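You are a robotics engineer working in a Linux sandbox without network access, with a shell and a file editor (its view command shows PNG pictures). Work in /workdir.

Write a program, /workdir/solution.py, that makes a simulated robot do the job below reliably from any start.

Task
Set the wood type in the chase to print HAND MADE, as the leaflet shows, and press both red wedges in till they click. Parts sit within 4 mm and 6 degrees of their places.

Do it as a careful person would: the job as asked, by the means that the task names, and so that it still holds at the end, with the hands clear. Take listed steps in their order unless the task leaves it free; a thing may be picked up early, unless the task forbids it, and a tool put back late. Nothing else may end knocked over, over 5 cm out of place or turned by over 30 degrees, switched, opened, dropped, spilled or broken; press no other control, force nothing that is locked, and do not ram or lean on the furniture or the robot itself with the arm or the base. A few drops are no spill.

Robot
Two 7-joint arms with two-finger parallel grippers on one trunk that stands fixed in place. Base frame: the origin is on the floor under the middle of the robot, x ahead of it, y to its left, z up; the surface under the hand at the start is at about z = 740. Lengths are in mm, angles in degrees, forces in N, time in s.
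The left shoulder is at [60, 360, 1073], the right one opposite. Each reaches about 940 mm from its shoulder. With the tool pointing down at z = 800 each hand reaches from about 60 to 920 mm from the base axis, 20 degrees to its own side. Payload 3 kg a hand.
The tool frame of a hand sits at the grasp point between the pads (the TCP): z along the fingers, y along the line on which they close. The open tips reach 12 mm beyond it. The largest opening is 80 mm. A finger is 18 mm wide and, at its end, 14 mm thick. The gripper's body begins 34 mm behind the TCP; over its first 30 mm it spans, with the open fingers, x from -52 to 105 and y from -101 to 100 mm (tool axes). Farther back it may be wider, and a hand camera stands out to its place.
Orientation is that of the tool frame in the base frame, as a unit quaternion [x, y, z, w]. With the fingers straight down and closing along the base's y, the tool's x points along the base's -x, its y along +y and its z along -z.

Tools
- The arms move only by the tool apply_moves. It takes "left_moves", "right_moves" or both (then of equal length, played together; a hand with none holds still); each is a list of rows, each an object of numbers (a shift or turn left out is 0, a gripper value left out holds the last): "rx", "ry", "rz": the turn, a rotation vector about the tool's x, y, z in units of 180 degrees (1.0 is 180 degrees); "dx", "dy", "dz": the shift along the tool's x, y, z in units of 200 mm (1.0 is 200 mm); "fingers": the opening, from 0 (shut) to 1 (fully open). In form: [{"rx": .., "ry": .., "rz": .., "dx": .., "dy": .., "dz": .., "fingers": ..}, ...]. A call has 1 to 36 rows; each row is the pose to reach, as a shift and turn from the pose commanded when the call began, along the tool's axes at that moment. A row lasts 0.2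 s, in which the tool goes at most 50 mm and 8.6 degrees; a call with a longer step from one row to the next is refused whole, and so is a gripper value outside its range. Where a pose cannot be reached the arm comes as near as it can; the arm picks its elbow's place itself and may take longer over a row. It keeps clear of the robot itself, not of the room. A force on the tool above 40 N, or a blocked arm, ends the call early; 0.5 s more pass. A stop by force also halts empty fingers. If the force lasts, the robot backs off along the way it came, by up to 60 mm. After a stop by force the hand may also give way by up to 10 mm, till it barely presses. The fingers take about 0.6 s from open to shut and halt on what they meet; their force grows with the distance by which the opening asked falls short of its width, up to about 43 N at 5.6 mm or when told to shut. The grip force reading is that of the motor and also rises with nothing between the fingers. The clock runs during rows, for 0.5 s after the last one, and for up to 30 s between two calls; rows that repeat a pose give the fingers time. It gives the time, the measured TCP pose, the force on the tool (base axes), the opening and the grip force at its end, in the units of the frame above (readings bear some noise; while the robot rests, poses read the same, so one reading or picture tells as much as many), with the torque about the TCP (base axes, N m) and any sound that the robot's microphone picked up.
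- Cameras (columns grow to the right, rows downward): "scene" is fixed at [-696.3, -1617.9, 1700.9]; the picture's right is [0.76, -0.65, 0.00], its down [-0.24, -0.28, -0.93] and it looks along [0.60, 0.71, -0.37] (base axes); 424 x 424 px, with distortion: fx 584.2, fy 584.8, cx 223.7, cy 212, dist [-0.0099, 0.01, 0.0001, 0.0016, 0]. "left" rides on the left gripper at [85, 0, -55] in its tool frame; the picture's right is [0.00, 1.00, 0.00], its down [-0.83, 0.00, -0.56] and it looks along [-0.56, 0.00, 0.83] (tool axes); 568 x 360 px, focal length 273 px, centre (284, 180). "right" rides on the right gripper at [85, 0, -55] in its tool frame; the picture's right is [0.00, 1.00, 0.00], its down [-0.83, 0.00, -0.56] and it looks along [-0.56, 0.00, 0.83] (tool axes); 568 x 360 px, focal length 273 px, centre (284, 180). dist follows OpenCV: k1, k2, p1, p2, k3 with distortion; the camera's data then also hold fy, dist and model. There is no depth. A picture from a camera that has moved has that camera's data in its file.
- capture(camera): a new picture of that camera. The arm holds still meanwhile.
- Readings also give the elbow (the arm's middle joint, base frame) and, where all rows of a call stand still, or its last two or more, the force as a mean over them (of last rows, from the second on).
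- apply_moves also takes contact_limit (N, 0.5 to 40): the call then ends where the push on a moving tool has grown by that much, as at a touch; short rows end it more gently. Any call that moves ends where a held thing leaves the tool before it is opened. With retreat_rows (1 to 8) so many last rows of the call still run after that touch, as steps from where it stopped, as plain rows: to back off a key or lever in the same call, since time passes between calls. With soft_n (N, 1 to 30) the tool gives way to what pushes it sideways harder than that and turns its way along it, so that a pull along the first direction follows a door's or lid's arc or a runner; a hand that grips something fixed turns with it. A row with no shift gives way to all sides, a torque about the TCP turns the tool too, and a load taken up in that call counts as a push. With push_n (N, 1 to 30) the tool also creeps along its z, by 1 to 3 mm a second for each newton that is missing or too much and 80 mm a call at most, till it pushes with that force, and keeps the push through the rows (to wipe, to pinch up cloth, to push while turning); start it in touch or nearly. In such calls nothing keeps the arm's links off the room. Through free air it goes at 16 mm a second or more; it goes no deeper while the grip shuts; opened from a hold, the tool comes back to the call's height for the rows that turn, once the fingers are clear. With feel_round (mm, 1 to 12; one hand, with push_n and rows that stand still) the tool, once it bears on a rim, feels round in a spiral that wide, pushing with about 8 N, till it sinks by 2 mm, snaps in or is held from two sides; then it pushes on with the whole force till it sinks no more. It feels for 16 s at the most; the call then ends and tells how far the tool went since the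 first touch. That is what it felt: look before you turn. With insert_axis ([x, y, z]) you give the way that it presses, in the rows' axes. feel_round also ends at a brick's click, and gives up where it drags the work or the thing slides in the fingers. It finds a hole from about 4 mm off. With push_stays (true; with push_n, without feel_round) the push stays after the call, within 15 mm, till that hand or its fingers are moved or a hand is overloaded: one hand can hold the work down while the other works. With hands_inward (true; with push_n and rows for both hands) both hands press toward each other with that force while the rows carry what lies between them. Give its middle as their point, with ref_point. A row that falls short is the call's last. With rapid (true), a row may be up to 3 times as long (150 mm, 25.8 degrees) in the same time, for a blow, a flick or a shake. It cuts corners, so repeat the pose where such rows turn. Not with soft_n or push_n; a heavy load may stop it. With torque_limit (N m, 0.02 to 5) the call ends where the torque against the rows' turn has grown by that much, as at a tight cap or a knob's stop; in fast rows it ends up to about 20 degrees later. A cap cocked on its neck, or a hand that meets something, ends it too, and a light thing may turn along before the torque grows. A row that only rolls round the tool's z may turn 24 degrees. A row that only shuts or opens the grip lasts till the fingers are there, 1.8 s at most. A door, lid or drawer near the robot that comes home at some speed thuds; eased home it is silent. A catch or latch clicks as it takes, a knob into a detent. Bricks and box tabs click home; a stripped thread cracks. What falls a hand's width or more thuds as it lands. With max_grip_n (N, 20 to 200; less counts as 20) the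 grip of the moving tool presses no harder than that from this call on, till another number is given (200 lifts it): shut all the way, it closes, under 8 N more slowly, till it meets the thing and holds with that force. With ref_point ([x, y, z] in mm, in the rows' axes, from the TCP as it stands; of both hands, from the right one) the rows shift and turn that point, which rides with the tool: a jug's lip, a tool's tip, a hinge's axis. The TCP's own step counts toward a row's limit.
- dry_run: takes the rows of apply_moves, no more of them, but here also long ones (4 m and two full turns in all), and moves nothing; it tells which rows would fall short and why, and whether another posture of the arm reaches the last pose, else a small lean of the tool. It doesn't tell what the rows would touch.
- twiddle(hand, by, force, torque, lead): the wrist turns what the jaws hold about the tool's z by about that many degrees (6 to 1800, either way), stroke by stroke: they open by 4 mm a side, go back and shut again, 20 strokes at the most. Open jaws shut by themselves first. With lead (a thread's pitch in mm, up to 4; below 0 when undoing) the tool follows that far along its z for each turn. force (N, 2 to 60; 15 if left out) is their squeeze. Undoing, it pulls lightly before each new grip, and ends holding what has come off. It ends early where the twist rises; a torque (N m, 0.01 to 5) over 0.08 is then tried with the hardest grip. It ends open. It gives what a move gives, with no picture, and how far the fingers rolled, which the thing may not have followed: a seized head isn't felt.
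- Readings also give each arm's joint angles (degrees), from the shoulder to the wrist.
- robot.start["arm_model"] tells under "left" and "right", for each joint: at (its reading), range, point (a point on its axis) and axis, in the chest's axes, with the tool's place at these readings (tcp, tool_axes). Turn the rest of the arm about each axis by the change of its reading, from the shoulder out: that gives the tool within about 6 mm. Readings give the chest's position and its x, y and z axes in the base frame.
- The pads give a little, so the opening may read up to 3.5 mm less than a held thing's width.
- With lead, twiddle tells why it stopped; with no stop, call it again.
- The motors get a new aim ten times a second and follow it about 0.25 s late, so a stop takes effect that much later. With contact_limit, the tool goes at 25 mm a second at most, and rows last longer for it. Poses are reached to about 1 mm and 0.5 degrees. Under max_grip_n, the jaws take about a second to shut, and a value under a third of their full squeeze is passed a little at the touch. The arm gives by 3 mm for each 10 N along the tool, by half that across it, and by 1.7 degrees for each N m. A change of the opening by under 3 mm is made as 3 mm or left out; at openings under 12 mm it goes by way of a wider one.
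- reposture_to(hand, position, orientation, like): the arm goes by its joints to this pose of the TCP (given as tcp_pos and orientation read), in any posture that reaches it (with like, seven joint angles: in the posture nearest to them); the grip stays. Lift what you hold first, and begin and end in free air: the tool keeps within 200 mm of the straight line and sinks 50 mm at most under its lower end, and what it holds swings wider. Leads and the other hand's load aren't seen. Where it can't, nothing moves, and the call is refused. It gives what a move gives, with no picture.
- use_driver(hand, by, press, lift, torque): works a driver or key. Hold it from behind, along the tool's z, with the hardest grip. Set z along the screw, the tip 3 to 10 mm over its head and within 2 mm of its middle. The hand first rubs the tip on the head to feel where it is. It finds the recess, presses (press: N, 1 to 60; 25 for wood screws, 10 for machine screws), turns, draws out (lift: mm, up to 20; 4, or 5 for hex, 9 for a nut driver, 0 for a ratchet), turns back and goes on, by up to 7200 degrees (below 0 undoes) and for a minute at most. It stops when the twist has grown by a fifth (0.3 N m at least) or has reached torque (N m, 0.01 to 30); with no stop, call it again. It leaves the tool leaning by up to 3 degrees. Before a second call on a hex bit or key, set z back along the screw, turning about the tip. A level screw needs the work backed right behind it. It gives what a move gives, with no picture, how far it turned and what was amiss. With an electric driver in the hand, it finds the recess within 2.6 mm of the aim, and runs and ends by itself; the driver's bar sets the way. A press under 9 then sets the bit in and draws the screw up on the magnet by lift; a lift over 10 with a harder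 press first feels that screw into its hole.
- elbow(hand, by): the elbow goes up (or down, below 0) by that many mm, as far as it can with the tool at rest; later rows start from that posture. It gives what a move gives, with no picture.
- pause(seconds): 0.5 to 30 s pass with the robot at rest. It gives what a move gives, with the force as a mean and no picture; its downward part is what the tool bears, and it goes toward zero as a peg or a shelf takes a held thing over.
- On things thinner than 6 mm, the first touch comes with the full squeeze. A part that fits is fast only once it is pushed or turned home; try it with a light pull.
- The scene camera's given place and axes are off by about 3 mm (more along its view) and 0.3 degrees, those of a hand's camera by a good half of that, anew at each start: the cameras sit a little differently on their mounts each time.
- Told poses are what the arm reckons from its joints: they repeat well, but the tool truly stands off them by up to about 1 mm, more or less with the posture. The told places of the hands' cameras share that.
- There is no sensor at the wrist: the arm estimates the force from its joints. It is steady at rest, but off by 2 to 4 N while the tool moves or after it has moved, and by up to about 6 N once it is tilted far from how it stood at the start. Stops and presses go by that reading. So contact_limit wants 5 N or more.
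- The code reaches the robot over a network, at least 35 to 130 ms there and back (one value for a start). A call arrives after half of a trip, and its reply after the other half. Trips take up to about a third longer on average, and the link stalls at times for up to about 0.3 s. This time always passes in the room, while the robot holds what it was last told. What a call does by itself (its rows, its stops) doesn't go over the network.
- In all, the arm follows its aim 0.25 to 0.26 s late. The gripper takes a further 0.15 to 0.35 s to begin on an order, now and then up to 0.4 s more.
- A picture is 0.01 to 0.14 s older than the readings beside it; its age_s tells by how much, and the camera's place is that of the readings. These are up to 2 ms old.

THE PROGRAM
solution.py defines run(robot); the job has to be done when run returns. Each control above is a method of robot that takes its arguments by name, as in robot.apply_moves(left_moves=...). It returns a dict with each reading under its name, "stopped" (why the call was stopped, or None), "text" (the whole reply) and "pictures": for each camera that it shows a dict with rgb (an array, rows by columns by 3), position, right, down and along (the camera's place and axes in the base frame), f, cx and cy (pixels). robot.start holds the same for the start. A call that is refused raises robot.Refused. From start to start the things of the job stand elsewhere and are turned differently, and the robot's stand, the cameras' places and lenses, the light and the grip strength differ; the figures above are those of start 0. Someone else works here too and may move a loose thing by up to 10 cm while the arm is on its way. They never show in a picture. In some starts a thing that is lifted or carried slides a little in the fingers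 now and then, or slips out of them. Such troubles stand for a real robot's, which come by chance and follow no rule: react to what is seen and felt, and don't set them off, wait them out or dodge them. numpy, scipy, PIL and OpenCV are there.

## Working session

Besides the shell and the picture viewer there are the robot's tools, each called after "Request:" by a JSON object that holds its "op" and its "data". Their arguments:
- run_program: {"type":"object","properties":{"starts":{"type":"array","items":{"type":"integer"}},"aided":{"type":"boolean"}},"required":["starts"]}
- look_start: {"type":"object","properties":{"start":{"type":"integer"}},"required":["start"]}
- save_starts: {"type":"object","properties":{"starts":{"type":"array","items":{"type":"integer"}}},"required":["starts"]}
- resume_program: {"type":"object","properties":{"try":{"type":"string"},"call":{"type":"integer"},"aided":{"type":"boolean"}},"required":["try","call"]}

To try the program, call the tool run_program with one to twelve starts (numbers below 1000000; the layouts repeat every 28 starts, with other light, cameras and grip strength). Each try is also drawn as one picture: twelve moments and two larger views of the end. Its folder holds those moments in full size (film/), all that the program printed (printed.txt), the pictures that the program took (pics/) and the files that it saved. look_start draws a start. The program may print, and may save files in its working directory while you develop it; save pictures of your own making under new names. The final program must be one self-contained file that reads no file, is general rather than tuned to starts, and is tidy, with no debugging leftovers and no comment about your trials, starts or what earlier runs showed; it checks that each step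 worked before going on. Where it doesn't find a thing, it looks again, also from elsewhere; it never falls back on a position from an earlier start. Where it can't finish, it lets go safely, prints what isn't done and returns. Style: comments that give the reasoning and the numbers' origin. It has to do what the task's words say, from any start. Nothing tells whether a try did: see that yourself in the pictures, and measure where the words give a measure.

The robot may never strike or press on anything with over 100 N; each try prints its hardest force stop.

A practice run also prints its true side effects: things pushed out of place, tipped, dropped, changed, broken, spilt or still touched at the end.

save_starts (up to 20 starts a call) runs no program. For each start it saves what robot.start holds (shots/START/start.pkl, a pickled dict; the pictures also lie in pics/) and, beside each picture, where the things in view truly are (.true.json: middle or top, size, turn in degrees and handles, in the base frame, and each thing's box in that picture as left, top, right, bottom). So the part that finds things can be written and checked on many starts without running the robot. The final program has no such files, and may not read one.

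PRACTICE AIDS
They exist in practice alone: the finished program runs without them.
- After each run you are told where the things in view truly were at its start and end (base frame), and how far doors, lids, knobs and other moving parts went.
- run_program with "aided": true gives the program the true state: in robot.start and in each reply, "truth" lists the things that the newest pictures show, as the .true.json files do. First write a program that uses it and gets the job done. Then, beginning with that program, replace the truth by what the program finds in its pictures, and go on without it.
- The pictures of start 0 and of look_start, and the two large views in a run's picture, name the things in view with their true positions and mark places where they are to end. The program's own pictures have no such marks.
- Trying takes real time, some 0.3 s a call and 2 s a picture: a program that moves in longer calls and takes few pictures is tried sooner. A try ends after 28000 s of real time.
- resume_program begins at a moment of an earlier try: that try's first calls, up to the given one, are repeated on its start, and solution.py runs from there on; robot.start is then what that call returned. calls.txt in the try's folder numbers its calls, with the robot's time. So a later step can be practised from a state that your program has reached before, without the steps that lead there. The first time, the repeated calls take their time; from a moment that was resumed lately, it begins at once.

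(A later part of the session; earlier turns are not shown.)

```bash
cd /workdir && ls && wc -l src/*.py && cat dev/mk.sh && ls dev && ls tries | tail -20
```

```text
dev
old
pics
runs
shots
solution.py
src
start0
  195 src/a_geometry.py
  264 src/b_vision.py
  165 src/c_finders.py
  109 src/c_stray.py
  160 src/d_arm.py
  116 src/e_bench.py
  138 src/f_slots.py
  486 src/g_job.py
 1633 total
#!/bin/bash
# mk.sh [tail files]: builds solution.py; without tails the log lines are left out
cd /workdir; python3 - "$@" <<'PY'
import glob,sys,re
s='\n\n'.join(open(f).read() for f in sorted(glob.glob('src/*.py')))
if not sys.argv[1:]: s=re.sub(r'(?m)^\s*(log\(|self\.last_fit =).*\n','',s)
for f in sys.argv[1:]: s+='\n'+open(f).read()
open('solution.py','w').write(s); compile(s,'solution.py','exec')
PY
ba.py
ba2.py
base.py
bt.py
col.py
data.py
fing.py
ft.py
g.py
gl.py
hd.py
lay.py
lays.py
lf.py
lib.py
lv.py
m.png
m1.png
m2.png
mk.sh
mont.py
off.py
plan.py
reach.py
rec.py
rv.py
st.py
st2.py
sum.sh
t1.py
t2.py
t3.py
up.py
vis.py
why.py
x1.py
x10.py
x11.py
x12.py
x13.py
x14.py
x2.py
x3.py
x4.py
x5.py
x6.py
x7.py
x8.py
x9.pyls: cannot access 'tries': No such file or directory
```

```bash
cd /workdir && cat src/a_geometry.py src/b_vision.py
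```

```text
"""Set wood type in a chase to print HAND MADE, and lock it with two wedges.

The hand cameras find every part by its colour and shape.  The parts go in as the leaflet numbers them:
side stick, first line, spacing bar, second line, spacing bar, wedges.  Lengths are in mm, angles in degrees.
"""
import itertools

import cv2
import numpy as np
from scipy.spatial import ConvexHull
from scipy.spatial.transform import Rotation

# ---------------------------------------------------------------------------------------------------------------
# The things.  Each has its origin in the middle of its underside, z up.  The chase lies as in the leaflet's view
# from above: x to the right, y away from the wedge pockets.  Sizes are measured in the hand cameras' pictures,
# heights by touch.
# ---------------------------------------------------------------------------------------------------------------
TABLE = 740.0
FLOOR, RIM = 5.0, 15.0                      # the chase's floor and rim, over the table
OUTER, INNER = (95.0, 81.0), (80.0, 66.0)   # half sizes of the chase's rim
POCKETS = (-49.0, 31.0)                     # middles of the wedge pockets along x
POCKET_HALF, LUG_WIDTH, LUG_END = 15.6, 5.0, -54.0   # a lug stands on either side of a pocket, as high as the rim
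MARK_HALF, MARK_Y = 13.7, (-65.0, -49.0)    # the red patch on a pocket's floor
LEAFLET_HALF, LEAFLET_LEAN = 211.0, 27.0    # the leaflet's half width; it leans back by a little more than this
RELIEF = 3.0                                # a letter stands this far out of its block
SIZES = {'block': (28.0, 40.0, 20.0), 'bar': (140.0, 16.0, 19.0), 'stick': (131.0, 18.0, 19.0),
         'wedge': (30.0, 18.0, 21.0)}
WEDGE_TAPER = (0.6, 1.9, 4.5)               # a wedge's foot is drawn in by this much along x and y, up to this height
ROUNDED = 0.15                              # the edges are broken, so the outline lies this far in

# The faces of the type, mirrored as they are on the blocks: strokes 4.7 mm wide in a field of 22 x 34 mm.
# T and L are spares; they are listed so that they are not taken for another letter.
STROKE = 4.7
STROKES = {
    'H': [[(-8.7, -20), (-8.7, 20)], [(8.7, -20), (8.7, 20)], [(-8, 0), (8, 0)]],
    'A': [[(-9.7, -20), (-0.2, 20)], [(9.7, -20), (0.2, 20)], [(-6, -6), (6, -6)]],
    'N': [[(-8.7, -20), (-8.7, 20)], [(8.7, -20), (8.7, 20)], [(-8.7, -17), (8.7, 17)]],
    'D': [[(8.7, 14.7), (0, 14.7), (-5, 13), (-8, 9), (-8.7, 4), (-8.7, -4), (-8, -9), (-5, -13), (0, -14.7),
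           (8.7, -14.7)], [(8.7, -20), (8.7, 20)]],
    'M': [[(-9.2, -20), (-9.2, 20)], [(9.2, -20), (9.2, 20)], [(-8.7, 17), (0, -7.5), (8.7, 17)]],
    'E': [[(8.2, -20), (8.2, 20)], [(-8.2, 14.7), (8, 14.7)], [(-5.5, 0), (8, 0)], [(-8.2, -14.7), (8, -14.7)]],
    'T': [[(0, -20), (0, 15)], [(-9, 14.7), (9, 14.7)]],
    'L': [[(7, -20), (7, 20)], [(-7, -14.7), (7, -14.7)]],
}
LEAF_HALF = [(0, 17), (4.5, 12), (8.3, 6), (9.5, 1), (8.3, -4), (5, -8), (1.4, -10), (1.4, -17)]
GLYPHS = list(STROKES) + ['leaf']
SAME_BOTH_WAYS = ('H', 'N', 'bar', 'stick', 'wedge')   # a half turn leaves these as they are


def pose(x=0.0, y=0.0, z=0.0, yaw=0.0, pitch=0.0, roll=0.0):
    """A 4 x 4 pose: rolled about x, pitched about y, turned about z, then shifted."""
    T = np.eye(4)
    if yaw or pitch or roll:
        T[:3, :3] = Rotation.from_euler('ZYX', [yaw, pitch, roll], degrees=True).as_matrix()
    T[:3, 3] = x, y, z
    return T


def inverse(T):
    result = np.eye(4)
    result[:3, :3] = T[:3, :3].T
    result[:3, 3] = -T[:3, :3].T @ T[:3, 3]
    return result


def apply(T, points):
    return np.asarray(points, float) @ T[:3, :3].T + T[:3, 3]


def nudged(T, step):
    """T, shifted by step[:3] and turned by the rotation vector step[3:], both in its own axes."""
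    D = pose(*step[:3])
    D[:3, :3] = Rotation.from_rotvec(step[3:], degrees=True).as_matrix()
    return T @ D


def difference(A, B):
    """The step for which nudged(A, step) is B."""
    D = inverse(A) @ B
    return np.r_[D[:3, 3], Rotation.from_matrix(D[:3, :3]).as_rotvec(degrees=True)]


def heading(T):
    """The turn of a pose about the vertical, read from its y axis, which a pitch leaves level."""
    return float(np.degrees(np.arctan2(-T[0, 1], T[1, 1])))


def wrap(angle, period=360.0):
    return (angle + period / 2) % period - period / 2


def distance(A, B):
    """How far two poses lie apart on the table."""
    return float(np.linalg.norm(A[:2, 3] - B[:2, 3]))


def grid(low, high, cell):
    """Places (x, y) from low to high; rows run along y, columns along x."""
    return np.dstack(np.meshgrid(*(np.arange(a, b + cell / 2, cell) for a, b in zip(low, high))))


def lifted(places, z):
    return np.concatenate([places, np.full_like(places[..., :1], z, float)], axis=-1)


class Box:
    """A cuboid from low to high in the frame T."""

    def __init__(self, T, low, high):
        self.T, self.low, self.high = T, np.array(low, float), np.array(high, float)

    def corners(self):
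        return apply(self.T, list(itertools.product(*zip(self.low, self.high))))

    def gap(self, points):
        """The distance of each point from the box, below 0 inside it."""
        local = apply(inverse(self.T), points)
        out = np.maximum(self.low - local, local - self.high)
        return np.linalg.norm(np.maximum(out, 0), axis=-1) + np.minimum(out.max(-1), 0)

    def hides(self, eye, points):
        """For each point, whether the box stands between it and the eye."""
        back = inverse(self.T)
        start = apply(back, eye)
        rays = apply(back, points) - start + 1e-9
        a, b = (self.low - start) / rays, (self.high - start) / rays
        enter, leave = np.minimum(a, b).max(1), np.maximum(a, b).min(1)
        return (enter < leave) & (enter < 1 - 0.5 / np.linalg.norm(rays, axis=1)) & (leave > 0)


# A part that has fallen may rest on any of its faces.
LIES = [pose(), pose(roll=90), pose(pitch=90), pose(roll=-90), pose(pitch=-90), pose(pitch=180)]


def nearest_lie(T):
    return max(LIES, key=lambda lie: T[2, :3] @ lie[2, :3])


class Part:
    """A loose part: 'bar', 'stick', 'wedge', or a block named by its glyph."""

    def __init__(self, name, T, score=0.0):
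        self.name, self.T, self.score = name, T, score
        self.kind = 'block' if name in GLYPHS else name
        self.size, self.long = np.array(SIZES[self.kind]), self.kind in ('bar', 'stick')
        self.handled = False   # once it has been in the fingers it may lie anyhow

    def box(self, T=None, relief=True):
        x, y, z = self.size
        top = z + (RELIEF if relief and self.kind == 'block' else 0)
        return Box(self.T if T is None else T, (-x / 2, -y / 2, 0), (x / 2, y / 2, top))

    def relief(self, T):
        """The room that a block's letter may take up; from aslant it hides the block's far edge."""
        z = self.size[2]
        return [Box(T, (-12, -17, z), (12, 17, z + RELIEF + 1))] if self.kind == 'block' else []

    def rolled(self, T, angle):
        """The pose T, rolled about the line through the part's middle."""
        return T @ pose(z=self.size[2] / 2, roll=angle) @ pose(z=-self.size[2] / 2)

    def resting(self, turn, place):
        """The part's pose with this turn, its middle over a place and its lowest corner on the table."""
        corners = self.box(turn).corners()
        return pose(*(place - corners[:, :2].mean(0)), TABLE - corners[:, 2].min()) @ turn

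    def height(self):
        """How high its lowest corner is over the table."""
        return self.box().corners()[:, 2].min() - TABLE

    def stands(self):
        """Whether it stands upright on the table, as nearly as pictures can tell."""
        return self.T[2, 2] > 0.97 and self.box().corners()[::2, 2].max() < TABLE + 5

    def turns_left(self, T):
        """How many quarter turns between the fingers would stand it upright.

        A bar is too long to be held by its ends, so from its side it has to go by way of standing on end.
        """
        axis = np.abs(T[2, :3]).argmax()
        return (1, 2, 0)[axis] if self.long else (1, 1, 2 * int(T[2, 2] < 0))[axis]


def chase_boxes(T):
    """The chase as cuboids: floor, four rims, four lugs."""
    (X, Y), (x, y) = OUTER, INNER
    boxes = [Box(T, (-X, -Y, 0), (X, Y, FLOOR)),
             Box(T, (-X, y, 0), (X, Y, RIM)), Box(T, (-X, -Y, 0), (X, -y, RIM)),
             Box(T, (x, -Y, 0), (X, Y, RIM)), Box(T, (-X, -Y, 0), (-x, Y, RIM))]
    for middle in POCKETS:
        for left in (middle - POCKET_HALF - LUG_WIDTH, middle + POCKET_HALF):
            boxes.append(Box(T, (left, -y, 0), (left + LUG_WIDTH, LUG_END, RIM)))
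    return boxes


# ---------------------------------------------------------------------------------------------------------------
# Pictures
# ---------------------------------------------------------------------------------------------------------------
# Hues are (log R/G, log B/G) less the table's own, which takes out brightness and the camera's colour cast.
HUES = {'table': (0.0, 0.0), 'grey': (0.20, 0.14), 'block': (0.34, -0.14), 'bar': (0.49, -0.19),
        'wedge': (1.0, 0.02), 'stick': (-0.21, 0.44), 'leaf': (-0.27, -0.17)}
GLARING = {'wedge': (0.62, 0.07), 'stick': (-0.03, 0.32)}   # glare draws a hue halfway to grey
LABEL = {name: number for number, name in enumerate(HUES)}
UNSEEN = 255

# The hand camera as drawn: at (85, 0, -55) in the tool frame, leaning 34.2 degrees toward the fingers.
MOUNT = pose(85, 0, -55, pitch=-34.21) @ pose(yaw=90)
PAD_HALF, TIP, FINGER_THICK = 9.0, 12.0, 14.0
# Two seams between a black pad and its white finger, in the tool frame, y counted from the pad's face.
SEAMS = (((8.75, 8.92, 9.75), (8.75, 9.33, -5.57)), ((8.54, 8.2, -5.6), (-8.59, 8.12, -5.6)))


def finger_outline(opening, side):
    """Corners, in the tool frame, of the two convex pieces of a finger: its tip and its shank."""
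    tip = itertools.product((-PAD_HALF, PAD_HALF), (0, FINGER_THICK), (-6, TIP))
    shank = [(x, y, z) for x in (-10.5, 10.5) for y, z in ((7, -6), (15, -6), (8, -40), (27, -30), (27, -42))]
    return [np.array([(x, side * (opening / 2 + y), z) for x, y, z in piece]) for piece in (tip, shank)]


def log_hue(rgb):
    level = np.log(cv2.GaussianBlur(rgb, (0, 0), 0.8) + 6)   # the 6 keeps the grain of dark pixels down
    return np.dstack([level[..., 0] - level[..., 1], level[..., 2] - level[..., 1]])


def table_hue(pictures):
    """The table fills most of a picture from above, and is the only large green thing."""
    hues = np.vstack([log_hue(p['rgb'].astype(np.float32))[:240:3, ::3].reshape(-1, 2) for p in pictures])
    return np.median(hues[hues.sum(1) < np.percentile(hues.sum(1), 25) + 0.12], axis=0)


class View:
    """One picture of a hand camera, with the tool's pose and a colour label for each pixel."""

    def __init__(self, picture, tool, mount, opening, cast):
        self.rgb = picture['rgb'].astype(np.float32)
        self.f, self.centre = picture['f'], np.array([picture['cx'], picture['cy']]) - 0.5
        self.tool, self.camera = tool, tool @ mount
        self.eye, self.to_camera = self.camera[:3, 3], inverse(self.camera)
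        self.hue = log_hue(self.rgb) - cast.astype(np.float32)
        names, hues = zip(*HUES.items(), *GLARING.items())
        nearest = np.argmin([((self.hue - np.float32(hue)) ** 2).sum(2) for hue in hues], axis=0)
        self.label = np.uint8([LABEL[name] for name in names])[nearest]
        fingers = np.zeros(self.label.shape, np.uint8)
        for side in (-1, 1):
            for piece in finger_outline(opening, side):
                fingers |= self.silhouette(apply(tool, piece))
        self.label[cv2.dilate(fingers, np.ones((5, 5), np.uint8)) > 0] = UNSEEN
        # Edges are sought in brightness and in two colour differences; the latter count double, since shade
        # does not change them.
        r, g, b = np.moveaxis(self.rgb * np.exp(-np.float32([cast[0], 0, cast[1]])), 2, 0)
        self.channels = np.dstack([(r + g + b) / 3, 2 * (r - g), 2 * (b - g)])
        self.wood = r - 0.7 * b   # high on bare wood; low on a letter, even where it glares, and on the leaf

    def project(self, points):
        local = apply(self.to_camera, points)
        return self.centre + self.f * local[..., :2] / np.maximum(local[..., 2:], 1.0)

    def on_plane(self, pixels, z):
        """Where the rays through these pixels meet the level plane at z."""
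        pixels = np.asarray(pixels, float)
        rays = np.concatenate([(pixels - self.centre) / self.f, np.ones_like(pixels[..., :1])], -1)
        rays = rays @ self.camera[:3, :3].T
        return self.eye + rays * (z - self.eye[2]) / np.minimum(rays[..., 2:], -0.05)

    def sample(self, image, pixels):
        pixels = pixels.astype(np.float32)
        if image.dtype == np.uint8:
            return cv2.remap(image, pixels[..., 0], pixels[..., 1], cv2.INTER_NEAREST, borderValue=UNSEEN)
        return cv2.remap(image, pixels[..., 0], pixels[..., 1], cv2.INTER_LINEAR, borderMode=cv2.BORDER_REPLICATE)

    def labels_at(self, points):
        return self.sample(self.label, self.project(points)[None])[0]

    def steepness(self, point):
        """The angle at which the camera looks down on a point."""
        return float(np.degrees(np.arcsin((self.eye[2] - point[2]) / np.linalg.norm(self.eye - point))))

    def plan(self, places, z):
        """The labels at a grid of places (x, y) on the level plane at z."""
        return self.sample(self.label, self.project(lifted(places, z)))

    def ground(self, cell, reach):
        """A grid of places over the table in the picture, no farther from the camera than reach."""
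        height, width = self.label.shape
        corners = self.on_plane([(0, 0), (width, 0), (0, height), (width, height)], TABLE)[:, :2]
        corners = np.clip(corners, self.eye[:2] - reach, self.eye[:2] + reach)
        return grid(corners.min(0), corners.max(0), cell)

    def table_top(self):
        """The table's outline, filled.  It keeps the floor's boards from being taken for wooden parts."""
        mask = cv2.erode(np.uint8(self.label == LABEL['table']), np.ones((7, 7)))
        if mask.any():
            cv2.fillConvexPoly(mask, cv2.convexHull(cv2.findNonZero(mask)), 1)
        return mask

    def silhouette(self, corners):
        mask = np.zeros(self.label.shape, np.uint8)
        pixels = np.clip(self.project(corners), -4000, 4000)
        cv2.fillConvexPoly(mask, cv2.convexHull(np.round(pixels * 16).astype(np.int32)), 1, shift=4)
        return mask


class Edges:
    """Points along a thing's edges, each with its direction, a direction into the thing and the hue there."""

    def __init__(self, lines, spacing):
        rows = []
        for start, end, inward, hue, brighter in lines:
            start, end = np.array(start, float), np.array(end, float)
            length = np.linalg.norm(end - start)
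            for along in np.linspace(1.5, length - 1.5, max(2, int(length / spacing))):
                rows.append((start + (end - start) * along / length, (end - start) / length, inward, hue, brighter))
        self.points, self.along, self.inward, self.hue, self.brighter = (np.array(c, float) for c in zip(*rows))


def solid_edges(kind):
    """The edges of a part, each as its two ends and the normals of the faces that meet there."""
    x, y, height = SIZES[kind]
    levels = [(0, WEDGE_TAPER[:2]), (WEDGE_TAPER[2], (0, 0))] if kind == 'wedge' else [(0, (0, 0))]
    hull = ConvexHull([(a * (x / 2 - dx - ROUNDED), b * (y / 2 - dy - ROUNDED), z)
                       for z, (dx, dy) in levels + [(height, (0, 0))] for a in (-1, 1) for b in (-1, 1)])
    normals = hull.equations[:, :3]
    return [(*hull.points[np.delete(hull.simplices[i], corner)], normals[i], normals[j])
            for (i, corner), j in np.ndenumerate(hull.neighbors) if i < j and normals[i] @ normals[j] < 0.999]


SOLIDS = {kind: solid_edges(kind) for kind in SIZES}


def part_edges(part, T, eye, lit=True):
    """The edges of a part that show from the eye: its outline, and the creases round its upper face.

    That face is brighter than the sides if it is lit, which it isn't under the hand.
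    """
    eye, up, lines = apply(inverse(T), eye), T[2, :3], []
    for start, end, *normals in SOLIDS[part.kind]:
        lower, upper = sorted(normals, key=lambda normal: (normal @ (eye - start) > 0, normal @ up))
        crease = lower @ (eye - start) > 0
        if upper @ (eye - start) > 0 and (not crease or upper @ up > 0.7 > lower @ up):
            inward = upper * (lower @ upper) - lower
            lines.append((start, end, inward / np.linalg.norm(inward), HUES[part.kind], crease and lit))
    return Edges(lines, 1.5)


def chase_edges():
    """Both borders of the rim's top, which is brighter than the walls below it, and the red patches."""
    lines = []
    for (x, y), way, short in ((np.subtract(OUTER, 0.8), -1, 5), (INNER, 1, 0)):   # the outside is rounded off
        for s in (-1, 1):
            lines.append(((short - x, s * y, RIM), (x - short, s * y, RIM), (0, way * s, 0), HUES['grey'], True))
            lines.append(((s * x, short - y, RIM), (s * x, y - short, RIM), (way * s, 0, 0), HUES['grey'], True))
    (near, far), z = MARK_Y, FLOOR + 0.7
    for middle in POCKETS:
        left, right = middle - MARK_HALF, middle + MARK_HALF
        lines.append(((left, far, z), (right, far, z), (0, -1, 0), HUES['wedge'], False))
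        lines.append(((left, near, z), (left, far, z), (1, 0, 0), HUES['wedge'], False))
        lines.append(((right, near, z), (right, far, z), (-1, 0, 0), HUES['wedge'], False))
    return Edges(lines, 2.0)


CHASE_EDGES = chase_edges()


def seek_edges(view, pixels, normals, edges, keep, reach):
    """For each model point, the offset along its normal to the picture's best edge, and that edge's contrast."""
    offsets = np.arange(-reach - 2.5, reach + 2.6, 0.5)
    lines = pixels[:, None] + normals[:, None] * offsets[None, :, None]
    sideways = normals[:, None, ::-1] * (1, -1)
    profile = sum(view.sample(view.channels, lines + s * sideways) for s in (-1, 0, 1))
    profile /= profile[..., :1].mean(1, keepdims=True) + 15
    step = (profile[:, 3:-1] - profile[:, 1:-3] + 0.5 * (profile[:, 4:] - profile[:, :-4])) / 1.5
    light = np.where(edges.brighter[keep, None] > 0, np.maximum(step[..., 0], 0), step[..., 0])
    contrast = np.sqrt(light ** 2 + step[..., 1] ** 2 + step[..., 2] ** 2)
    offsets = offsets[2:-2]
    wrong_hue = np.linalg.norm(view.sample(view.hue, lines[:, 2:-2] + 2 * normals[:, None])
                               - edges.hue[keep, None], axis=2)
    wrong_hue /= 0.12 + 0.3 * np.linalg.norm(np.nan_to_num(edges.hue[keep, None]), axis=2)
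    merit = np.sqrt(contrast) / (1 + np.nan_to_num(wrong_hue) ** 4) / (1 + (offsets / reach) ** 2)
    peak = (contrast[:, 1:-1] >= contrast[:, :-2]) & (contrast[:, 1:-1] > contrast[:, 2:])
    rows, best = np.arange(len(pixels)), np.argmax(merit[:, 1:-1] * peak, axis=1) + 1
    before, top, after = (contrast[rows, best + k] for k in (-1, 0, 1))
    fine = 0.25 * (before - after) / np.minimum(before - 2 * top + after, -1e-6)
    good = peak[rows, best - 1] & ~(wrong_hue[rows, best] > 1.3)
    bleed = 0.28 * step[rows, best, 0] / (top + 1e-9)   # blur carries the brighter side this far over the edge
    return offsets[best] + np.clip(fine, -0.25, 0.25) + bleed, top * good


def fit_edges(view, edges, T, leeway, hiding=(), reaches=(6, 4, 2.5), masked=True):
    """Move the pose T till the model's edges lie on the picture's.

    leeway says how far each of the six freedoms (in T's own axes) may be off; 0 holds it.  Returns the pose, the
    share of the unhidden points that found their edge, and the uncertainty that is left in each freedom.
    """
    leeway, total = np.array(leeway, float), np.zeros(6)
    spread, support = leeway, 0.0
    for reach in reaches:
        now = nudged(T, total)
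        points = apply(now, edges.points)
        pixels = view.project(points)
        along = view.project(points + edges.along @ now[:3, :3].T) - pixels
        normals = along[:, ::-1] * (1, -1) / (np.linalg.norm(along, axis=1, keepdims=True) + 1e-9)
        inward = view.project(points + edges.inward @ now[:3, :3].T) - pixels
        normals *= np.where((normals * inward).sum(1, keepdims=True) < 0, -1, 1)
        keep = (pixels > 3).all(1) & (pixels < np.array(view.label.shape[::-1]) - 4).all(1)
        if masked:
            keep &= view.labels_at(points) != UNSEEN
        for box in hiding:
            keep &= ~box.hides(view.eye, points)
        if keep.sum() < 8:
            return T, 0.0, leeway
        pixels, normals = pixels[keep], normals[keep]
        offset, contrast = seek_edges(view, pixels, normals, edges, keep, reach)
        slopes = np.array([((view.project(apply(nudged(now, 0.01 * unit), edges.points[keep])) - pixels)
                            * normals).sum(1) / 0.01 for unit in np.eye(6)]).T * leeway
        trust = np.clip((contrast - 0.04) / 0.2, 0, 1)
        drift, step = total / np.maximum(leeway, 1e-9), np.zeros(6)
        for scale in np.geomspace(reach / 2, max(0.5, reach / 6), 6):
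            # Neighbours on one edge share their error, so each point counts as if it were 2 px uncertain.
            weight = trust / (1 + ((offset - slopes @ step) / scale) ** 2) ** 2 / 2.0 ** 2
            normal = slopes.T @ (slopes * weight[:, None]) + np.eye(6)
            step = np.linalg.solve(normal, slopes.T @ (weight * offset) - drift)
        total += step * leeway
        support = float(np.mean((np.abs(offset - slopes @ step) < 1.0) & (contrast > 0.06)))
        spread = np.sqrt(np.diag(np.linalg.inv(normal))) * leeway
    return nudged(T, total), support, spread


def fit_part(view, part, guesses, leeway, hiding=(), lit=True):
    """The best fit of a part from several first guesses, since one edge is easily taken for its neighbour.

    Returns the pose and the share of the edges that were found.  In a near tie the earlier guess wins.
    """
    fits = [fit_edges(view, part_edges(part, T, view.eye, lit), T, leeway, [*hiding, *part.relief(T)]) for T in guesses]
    best = max(support for _, support, _ in fits)
    return next((T, support) for T, support, _ in fits if support > best - 0.02)


def true_mount(picture, opening, cast):
    """Where the camera really sits, from the seams between the black pads and the white fingers.

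    The seams lie where the work is done, so a small turn of the camera, which this cannot see, does no harm.
    """
    lines, no_hue = [], (np.nan, np.nan)
    for s in (-1, 1):
        for start, end in SEAMS:
            start, end = ((x, s * (opening / 2 + y), z) for x, y, z in (start, end))
            lines.append((start, end, (0, s, 0), no_hue, True))
    edges = Edges(lines, 0.5)
    view = View(picture, np.eye(4), MOUNT, opening, cast)
    light = np.log(cv2.GaussianBlur(view.channels[..., 0], (0, 0), 1.5) + 10)
    shifts = np.array(list(itertools.product(np.arange(-5, 5.1), np.arange(-5, 5.1), np.arange(-8, 8.1))))
    shifts = shifts @ MOUNT[:3, :3].T
    white, black = (view.sample(light, view.project(edges.points + shifts[:, None] + way * edges.inward))
                    for way in (1, -1))
    rough = shifts[np.argmax(np.minimum(white - black, 0.7).sum(1))]
    T, support, _ = fit_edges(view, edges, pose(*rough), (3, 3, 3, 0, 0, 0), reaches=(4, 2, 2), masked=False)
    return -T[:3, 3], support
```

```bash
cd /workdir && cat src/c_finders.py src/c_stray.py
```

```text
# ---------------------------------------------------------------------------------------------------------------
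# Finding things
# ---------------------------------------------------------------------------------------------------------------
def draw_glyph(name, scale=10):
    """The raised part of a block's face as a mask, scale pixels to the mm; rows run along y."""
    def pixels(points):
        return np.round((np.array(points) + (14, 20)) * scale).astype(np.int32)

    mask, field = np.zeros((2, 40 * scale + 1, 28 * scale + 1), np.uint8)
    if name == 'leaf':
        cv2.fillPoly(mask, [pixels(LEAF_HALF + [(-x, y) for x, y in LEAF_HALF[::-1]])], 1)
    else:
        cv2.polylines(mask, [pixels(stroke) for stroke in STROKES[name]], False, 1, round(STROKE * scale))
    cv2.rectangle(field, pixels((-11.5, -17)), pixels((11.5, 17)), 1, -1)
    return mask & field


def unit_rows(rows):
    rows = rows - rows.mean(-1, keepdims=True)
    return rows / (np.linalg.norm(rows, axis=-1, keepdims=True) + 1e-6)


# A face is compared with the glyphs every 2 mm, halfway up the relief.
FACE = lifted(grid((-13, -19), (13, 19), 2.0).reshape(-1, 2), SIZES['block'][2] + RELIEF / 2)
RAISED = np.array([cv2.GaussianBlur(np.float32(draw_glyph(name)), (0, 0), 8) for name in GLYPHS])
WOODS = (LABEL['block'], LABEL['bar'])


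def colours_of(kind):
    """The labels that a kind of part may get.  In glare a bar is as pale as a block, in shade a block is as dark."""
    return list(WOODS) if kind in ('block', 'bar') else [LABEL[kind]]


def bare_wood(sight=(0, 0, 1)):
    """Where each glyph leaves wood to be seen along this line of sight.  From aslant, its flanks hide some too."""
    places = FACE[:, :2] + np.linspace(-0.5, 0.5, 5)[:, None, None] * RELIEF * np.divide(sight[:2], sight[2])
    columns, rows = np.moveaxis(np.clip(np.round((places + (14, 20)) * 10).astype(int), 0, (280, 400)), 2, 0)
    return 1 - RAISED[:, rows, columns].max(1)


def read_block(view, T, slack=2.0):
    """The best reading of a block that stands at T either way round, give or take slack mm and 3 degrees a mm.

    Its score is 1 at best, and below 0.6 where there is no block.
    """
    readings = []
    for lie in (T, T @ pose(yaw=180)):
        turns = np.array([lie @ pose(yaw=3 * turn) for turn in np.arange(-slack, slack + 0.5)])
        shifts = grid((-slack, -slack), (slack, slack), 1.0).reshape(-1, 2)
        poses = np.concatenate([pose(*shift) @ turns for shift in shifts])
        pixels = view.project(np.einsum('nij,kj->nki', poses[:, :3, :3], FACE) + poses[:, None, :3, 3])
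        bare = bare_wood(apply(inverse(lie), view.eye) - FACE.mean(0))
        wood_share = np.isin(view.sample(view.label, pixels), WOODS) @ ((bare > 0.9).T / (bare > 0.9).sum(1))
        scores = unit_rows(view.sample(view.wood, pixels)) @ unit_rows(bare).T * np.minimum(wood_share / 0.85, 1) ** 2
        where, glyph = np.unravel_index(scores.argmax(), scores.shape)
        readings.append(Part(GLYPHS[glyph], poses[where], float(scores.max())))
    return max(readings, key=lambda block: block.score)


def find_blocks(view, z):
    """Upright blocks that stand at the height z: the glyphs are tried wherever there is enough wood."""
    level = z + FACE[0, 2]
    reach = 1.25 * (view.eye[2] - level)   # seen more aslant, the relief hides too much of the face
    places = view.ground(1.0, reach + 25)
    pixels = view.project(lifted(places, level))
    wood, labels = view.sample(view.wood, pixels), view.sample(view.label, pixels)
    likely = cv2.blur(np.float32(np.isin(labels, WOODS)), (29, 29)) > 0.18
    likely &= cv2.blur(np.float32(labels == UNSEEN), (29, 29)) < 0.05
    likely &= np.linalg.norm(places - view.eye[:2], axis=2) < reach
    rows, columns = (26 + 2 * index for index in np.nonzero(likely[26:-26:2, 26:-26:2]))
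    if not len(rows):
        return []
    spots, yaws, scores = places[rows, columns], np.arange(0, 180, 10.0), []
    faces = unit_rows(np.vstack([bare_wood(), bare_wood()[:, ::-1]]))   # either way round
    for yaw in yaws:
        right, up = np.round(apply(pose(yaw=yaw), FACE)[:, :2]).astype(int).T
        seen = wood.take((rows * wood.shape[1] + columns)[:, None] + up * wood.shape[1] + right)
        scores.append((unit_rows(seen) @ faces.T).max(1))
    best, turn = np.max(scores, axis=0), yaws[np.argmax(scores, axis=0)]
    tried, blocks = [], []
    while best.max() > 0.5:
        i = best.argmax()
        tried.append(read_block(view, pose(*spots[i], z, turn[i])))
        best[np.linalg.norm(spots - spots[i], axis=1) < 7] = 0
    for block in sorted(tried, key=lambda block: -block.score):
        if block.score > 0.68 and all(distance(block.T, other.T) > 24 for other in blocks):
            blocks.append(block)
    return blocks


def match_rectangles(layers, places, yaws):
    """The best place and turn of a pattern.  Each layer is a map of evidence with its rectangles and weights."""
    cell = places[0, 1, 0] - places[0, 0, 0]
    half = max(np.hypot(*np.maximum(np.abs(low), np.abs(high))) for _, shapes in layers for low, high, _ in shapes)
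    half = np.ceil(half / cell) * cell
    offsets = lifted(grid((-half, -half), (half, half), cell), 0)
    best = (-np.inf, None, None)
    for yaw in yaws:
        local = apply(pose(yaw=-yaw), offsets)[..., :2]
        score = 0
        for evidence, shapes in layers:
            kernel = sum(weight * np.clip(np.minimum(local - low, high - local) / cell + 0.5, 0, 1).prod(2)
                         for low, high, weight in shapes)
            score = score + cv2.filter2D(evidence, -1, np.float32(kernel * cell ** 2), borderType=cv2.BORDER_CONSTANT)
        if score.max() > best[0]:
            best = (float(score.max()), places.reshape(-1, 2)[score.argmax()], yaw)
    return best


def find_plain(view, z, kind):
    """Bars, sticks or wedges that lie at the height z.

    A place lies under a thing only if the thing's colour shows there both at its top and at its foot; that
    takes the side faces out of the outline.
    """
    x, y, height = SIZES[kind]
    places = view.ground(2.0, 2 * (view.eye[2] - z))
    top, foot = view.plan(places, z + height - 1), view.plan(places, z + 2)
    colours = colours_of(kind)
    under = np.isin(top, colours) & np.isin(foot, colours)
    beside = ~(np.isin(top, colours + [UNSEEN]) & np.isin(foot, colours + [UNSEEN]))
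    evidence = np.float32(under) - beside
    boxes = cv2.connectedComponentsWithStats(np.uint8(under))[2]
    shapes = [((-x / 2, -y / 2), (x / 2, y / 2), 1.5), ((-x / 2 - 4, -y / 2 - 4), (x / 2 + 4, y / 2 + 4), -0.5)]
    found = []
    for left, up, wide, high, cells in boxes[1:]:
        crop = np.s_[max(up - 20, 0):up + high + 20, max(left - 20, 0):left + wide + 20]
        while 0.25 < cells * 4 / (x * y) < 4:
            score, place, yaw = match_rectangles([(evidence[crop], shapes)], places[crop], np.arange(0, 180, 360 / x))
            score /= x * y + 0.5 * ((x + 8) * (y + 8) - x * y)
            if score < 0.45:
                break
            found.append(Part(kind, pose(*place, z, yaw), score))
            taken = found[-1].box().gap(lifted(places[crop], z + 5)) < 2
            evidence[crop][taken] = -1
            cells -= taken.sum()
    return found


def find_chase(views, places):
    """The chase, from its grey rim with table round it; the red in the pockets tells which way it faces."""
    def evidence(name, z):
        labels = np.array([view.plan(places, TABLE + z) for view in views])
        seen = (labels != UNSEEN).sum(0)
        return np.float32((2.0 * (labels == LABEL[name]).sum(0) - seen) / np.maximum(seen, 1))

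    outer, inner = np.array(OUTER), np.array(INNER)
    rim = [(-outer, outer, 1), (-inner, inner, -1)]
    round_it = [(-outer - 20, outer + 20, 1), (-outer - 8, outer + 8, -1)]
    marks = [((x - MARK_HALF, MARK_Y[0]), (x + MARK_HALF, MARK_Y[1]), 3) for x in POCKETS]
    layers = [(evidence('grey', RIM), rim), (evidence('table', RIM / 2), round_it),
              (np.maximum(evidence('wedge', FLOOR) + 0.7, 0), marks)]
    score, place, yaw = match_rectangles(layers, places, np.arange(0, 360, 4))
    return pose(*place, TABLE, yaw), score / (4 * (outer.prod() - inner.prod()))


def find_leaflet(views):
    """The room that the leaflet takes up.  Its foot is where no picture shows the table, but something pale."""
    places = grid((600, -600), (1200, 600), 3.0)
    labels = np.array([view.plan(places, TABLE) for view in views])
    table = (labels == LABEL['table']).any(0)
    evidence = np.float32((labels == LABEL['grey']).any(0) & ~table) - table
    shapes = [((0, -LEAFLET_HALF), (60, LEAFLET_HALF), 2), ((-20, -LEAFLET_HALF - 20), (60, LEAFLET_HALF + 20), -1)]
    _, place, yaw = match_rectangles([(evidence, shapes)], places, np.arange(-20, 20.1, 1))
    return Box(pose(*place, TABLE, yaw, LEAFLET_LEAN), (0, -LEAFLET_HALF, -150), (300, LEAFLET_HALF, 300))
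def surface(part):
    """Points all over a part, from its middle, and each one's normal times its area.  A block's face comes last."""
    rows = []
    for axis, side in itertools.product(range(3), (-1, 1)):
        ticks = [(np.arange(count) + 0.5) / count - 0.5 for count in np.minimum(part.size // 3.5, 24)]
        ticks[axis] = [side / 2]
        points = np.array(list(itertools.product(*ticks))) * part.size
        if part.kind == 'block' and (axis, side) == (2, 1):
            points = FACE - (0, 0, part.size[2] / 2)
        rows += [(point, np.eye(3)[axis] * side * part.size.prod() / part.size[axis] / len(points)) for point in points]
    return [np.float32(column) for column in zip(*rows)]


def foresee(view, kind, known, chase):
    """Where a picture should show the hue of this kind of part, if it held nothing but the known things."""
    boxes = [part.box(relief=False) for part in known if colours_of(part.kind) == colours_of(kind)]
    boxes += [Box(chase, (x - MARK_HALF, MARK_Y[0], FLOOR), (x + MARK_HALF, MARK_Y[1], FLOOR))
              for x in POCKETS if kind == 'wedge']
    image = np.zeros(view.label.shape, np.uint8)
    for box in boxes:
        image |= view.silhouette(box.corners())
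    for block in (part for part in known if part.kind == 'block'):
        glyph = np.argwhere(draw_glyph(block.name, 3))[:, ::-1] / 3 - block.size[:2] / 2
        for z in block.size[2] + np.linspace(0, RELIEF, 3):
            pixels = np.round(view.project(apply(block.T, lifted(glyph, z)))).astype(int)
            columns, rows = np.clip(pixels, 0, np.array(image.shape[::-1]) - 1).T
            image[rows, columns] = 0
    return image


def find_stray(views, part, known, chase, leaflet):
    """A part that lies anyhow, within 70 mm of where it was last: its pose, and a score of 1 at best.

    A pose scores by how much better the pictures agree with it than with the known things alone.  For each axis
    that may be upright, poses are drawn at random, and then again and again round the best ones.
    """
    points, normals = surface(part)
    # Which points show the part's hue depends on the slope of the line of sight, taken in steps of a half.
    coloured = np.ones((17, 17, len(points)), np.float32)
    for i, j in np.ndindex(17, 17) if part.kind == 'block' else ():
        coloured[i, j, -len(FACE):] = bare_wood((i - 8, j - 8, 2))[GLYPHS.index(part.name)]
    maps = []
    for view in views:
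        # Blur lends a bright part's hue to the dark pixels beside it; its true outline is at half its strength.
        strength = np.abs(view.wood)
        seen = np.isin(view.label, colours_of(part.kind)) & (strength > 0.45 * cv2.dilate(strength, np.ones((5, 5))))
        # Neither the leaflet's pictures nor the floor count; a part may stand out over the table's outline a little.
        pixels = grid((0, 0), np.array(seen.shape[::-1]) - 1, 1)
        counts = cv2.dilate(view.table_top(), np.ones((15, 15))) & (leaflet.gap(view.on_plane(pixels, TABLE + 20)) > 0)
        seen = np.where(seen, 1, -1) * counts * (view.label != UNSEEN)
        seen[[0, -1]] = seen[:, [0, -1]] = 0
        maps.append(np.float32(np.dstack([seen, seen * foresee(view, part.kind, known, chase)])))
    corners = np.array(list(itertools.product((-0.5, 0.5), repeat=3))) * part.size

    def gains(turns, middles, blur):
        total = whole = 0
        for view, seen in zip(views, maps):
            local = np.float32(view.to_camera[:3, :3] @ turns), np.float32(apply(view.to_camera, middles))
            rays = points @ local[0].transpose(0, 2, 1) + local[1][:, None]
            pixels = view.centre + view.f * rays[..., :2] / rays[..., 2:]
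            seen = view.sample(cv2.GaussianBlur(seen, (0, 0), blur), pixels)
            sight = np.einsum('nij,ni->nj', local[0], -local[1] / np.linalg.norm(local[1], axis=1, keepdims=True))
            areas = np.maximum(sight @ normals.T, 0)
            i, j = np.clip(np.round(2 * sight[:, :2] / np.maximum(sight[:, 2:], 0.01)), -8, 8).astype(int).T + 8
            total += (areas * (coloured[i, j] * seen[..., 0] - seen[..., 1])).sum(1)
            whole += areas.sum(1)
        return total, total / whole

    def height(turns):
        return TABLE - (turns[:, 2] @ corners.T).min(1)

    swept = np.sqrt(part.size @ part.size - part.size ** 2) / 2   # how far the corners lie from each axis
    flips = np.array([np.diag(signs) for signs in ((1, 1, 1), (1, -1, -1), (-1, 1, -1), (-1, -1, 1))])
    random, found, drawn, varied = np.random.default_rng(0), [], 9000, 900
    for lie in LIES[:1 if part.kind == 'stick' else 3]:   # a half turn gives the other three
        turns = Rotation.from_euler('ZYX', random.uniform(-1, 1, (drawn, 3)) * (180, 15, 15), degrees=True)
        turns = turns.as_matrix() @ lie[:3, :3] @ random.choice(flips, drawn)
        middles = np.c_[part.T[:2, 3] + random.uniform(-70, 70, (drawn, 2)),
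                        height(turns) + random.uniform(0, TYPE_TOP, drawn)]
        for spread, kept in zip(np.geomspace(5, 0.4, 16), np.geomspace(150, 8, 16).astype(int)):
            best = np.resize(np.argsort(-gains(turns, middles, 0.7 + 0.4 * spread)[0])[:kept], varied)
            steps = spread * random.normal(size=(varied, 6)) * (np.arange(varied) >= kept)[:, None]
            turns = turns[best] @ Rotation.from_rotvec(steps[:, 3:] * 55 / swept, degrees=True).as_matrix()
            turns[-300:] = turns[-300:] @ random.choice(flips, 300)   # the letter may be on the opposite face
            middles = middles[best] + steps[:, :3]
            middles[:, 2] = np.maximum(middles[:, 2], height(turns))
        gain, share = gains(turns, middles, 0.7)
        best, T = gain.argmax(), pose()
        T[:3, :3], T[:3, 3] = turns[best], middles[best]
        found.append((gain[best], share[best], T @ pose(z=-part.size[2] / 2)))
    _, share, T = max(found, key=lambda fit: fit[0])
    return right_way_up(views, part, T), float(share)


def right_way_up(views, part, T):
    """A plain part is nearly square across, so its colour doesn't tell which face is up; its edges do."""
    if part.kind == 'block':
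        return T

    def merit(lie):
        support = np.mean([fit_edges(view, part_edges(part, lie, view.eye, False), lie, (1.5, 1.5, 1.5, 3, 3, 3),
                                     reaches=(4, 2.5))[1] for view in views])
        return support + 0.03 * lie[2, :3] @ part.T[2, :3]   # in doubt, it lies as it did when it left the hand

    lies = [part.rolled(T, angle) for angle in (0, 90, 180, 270)]
    if part.kind != 'wedge':   # a bar is the same upside down, and the stick is too nearly square to tell at all
        lies = sorted(lies, key=lambda lie: -lie[2, 2])[:1 if part.kind == 'stick' else 2]
    return max(lies, key=merit)
```

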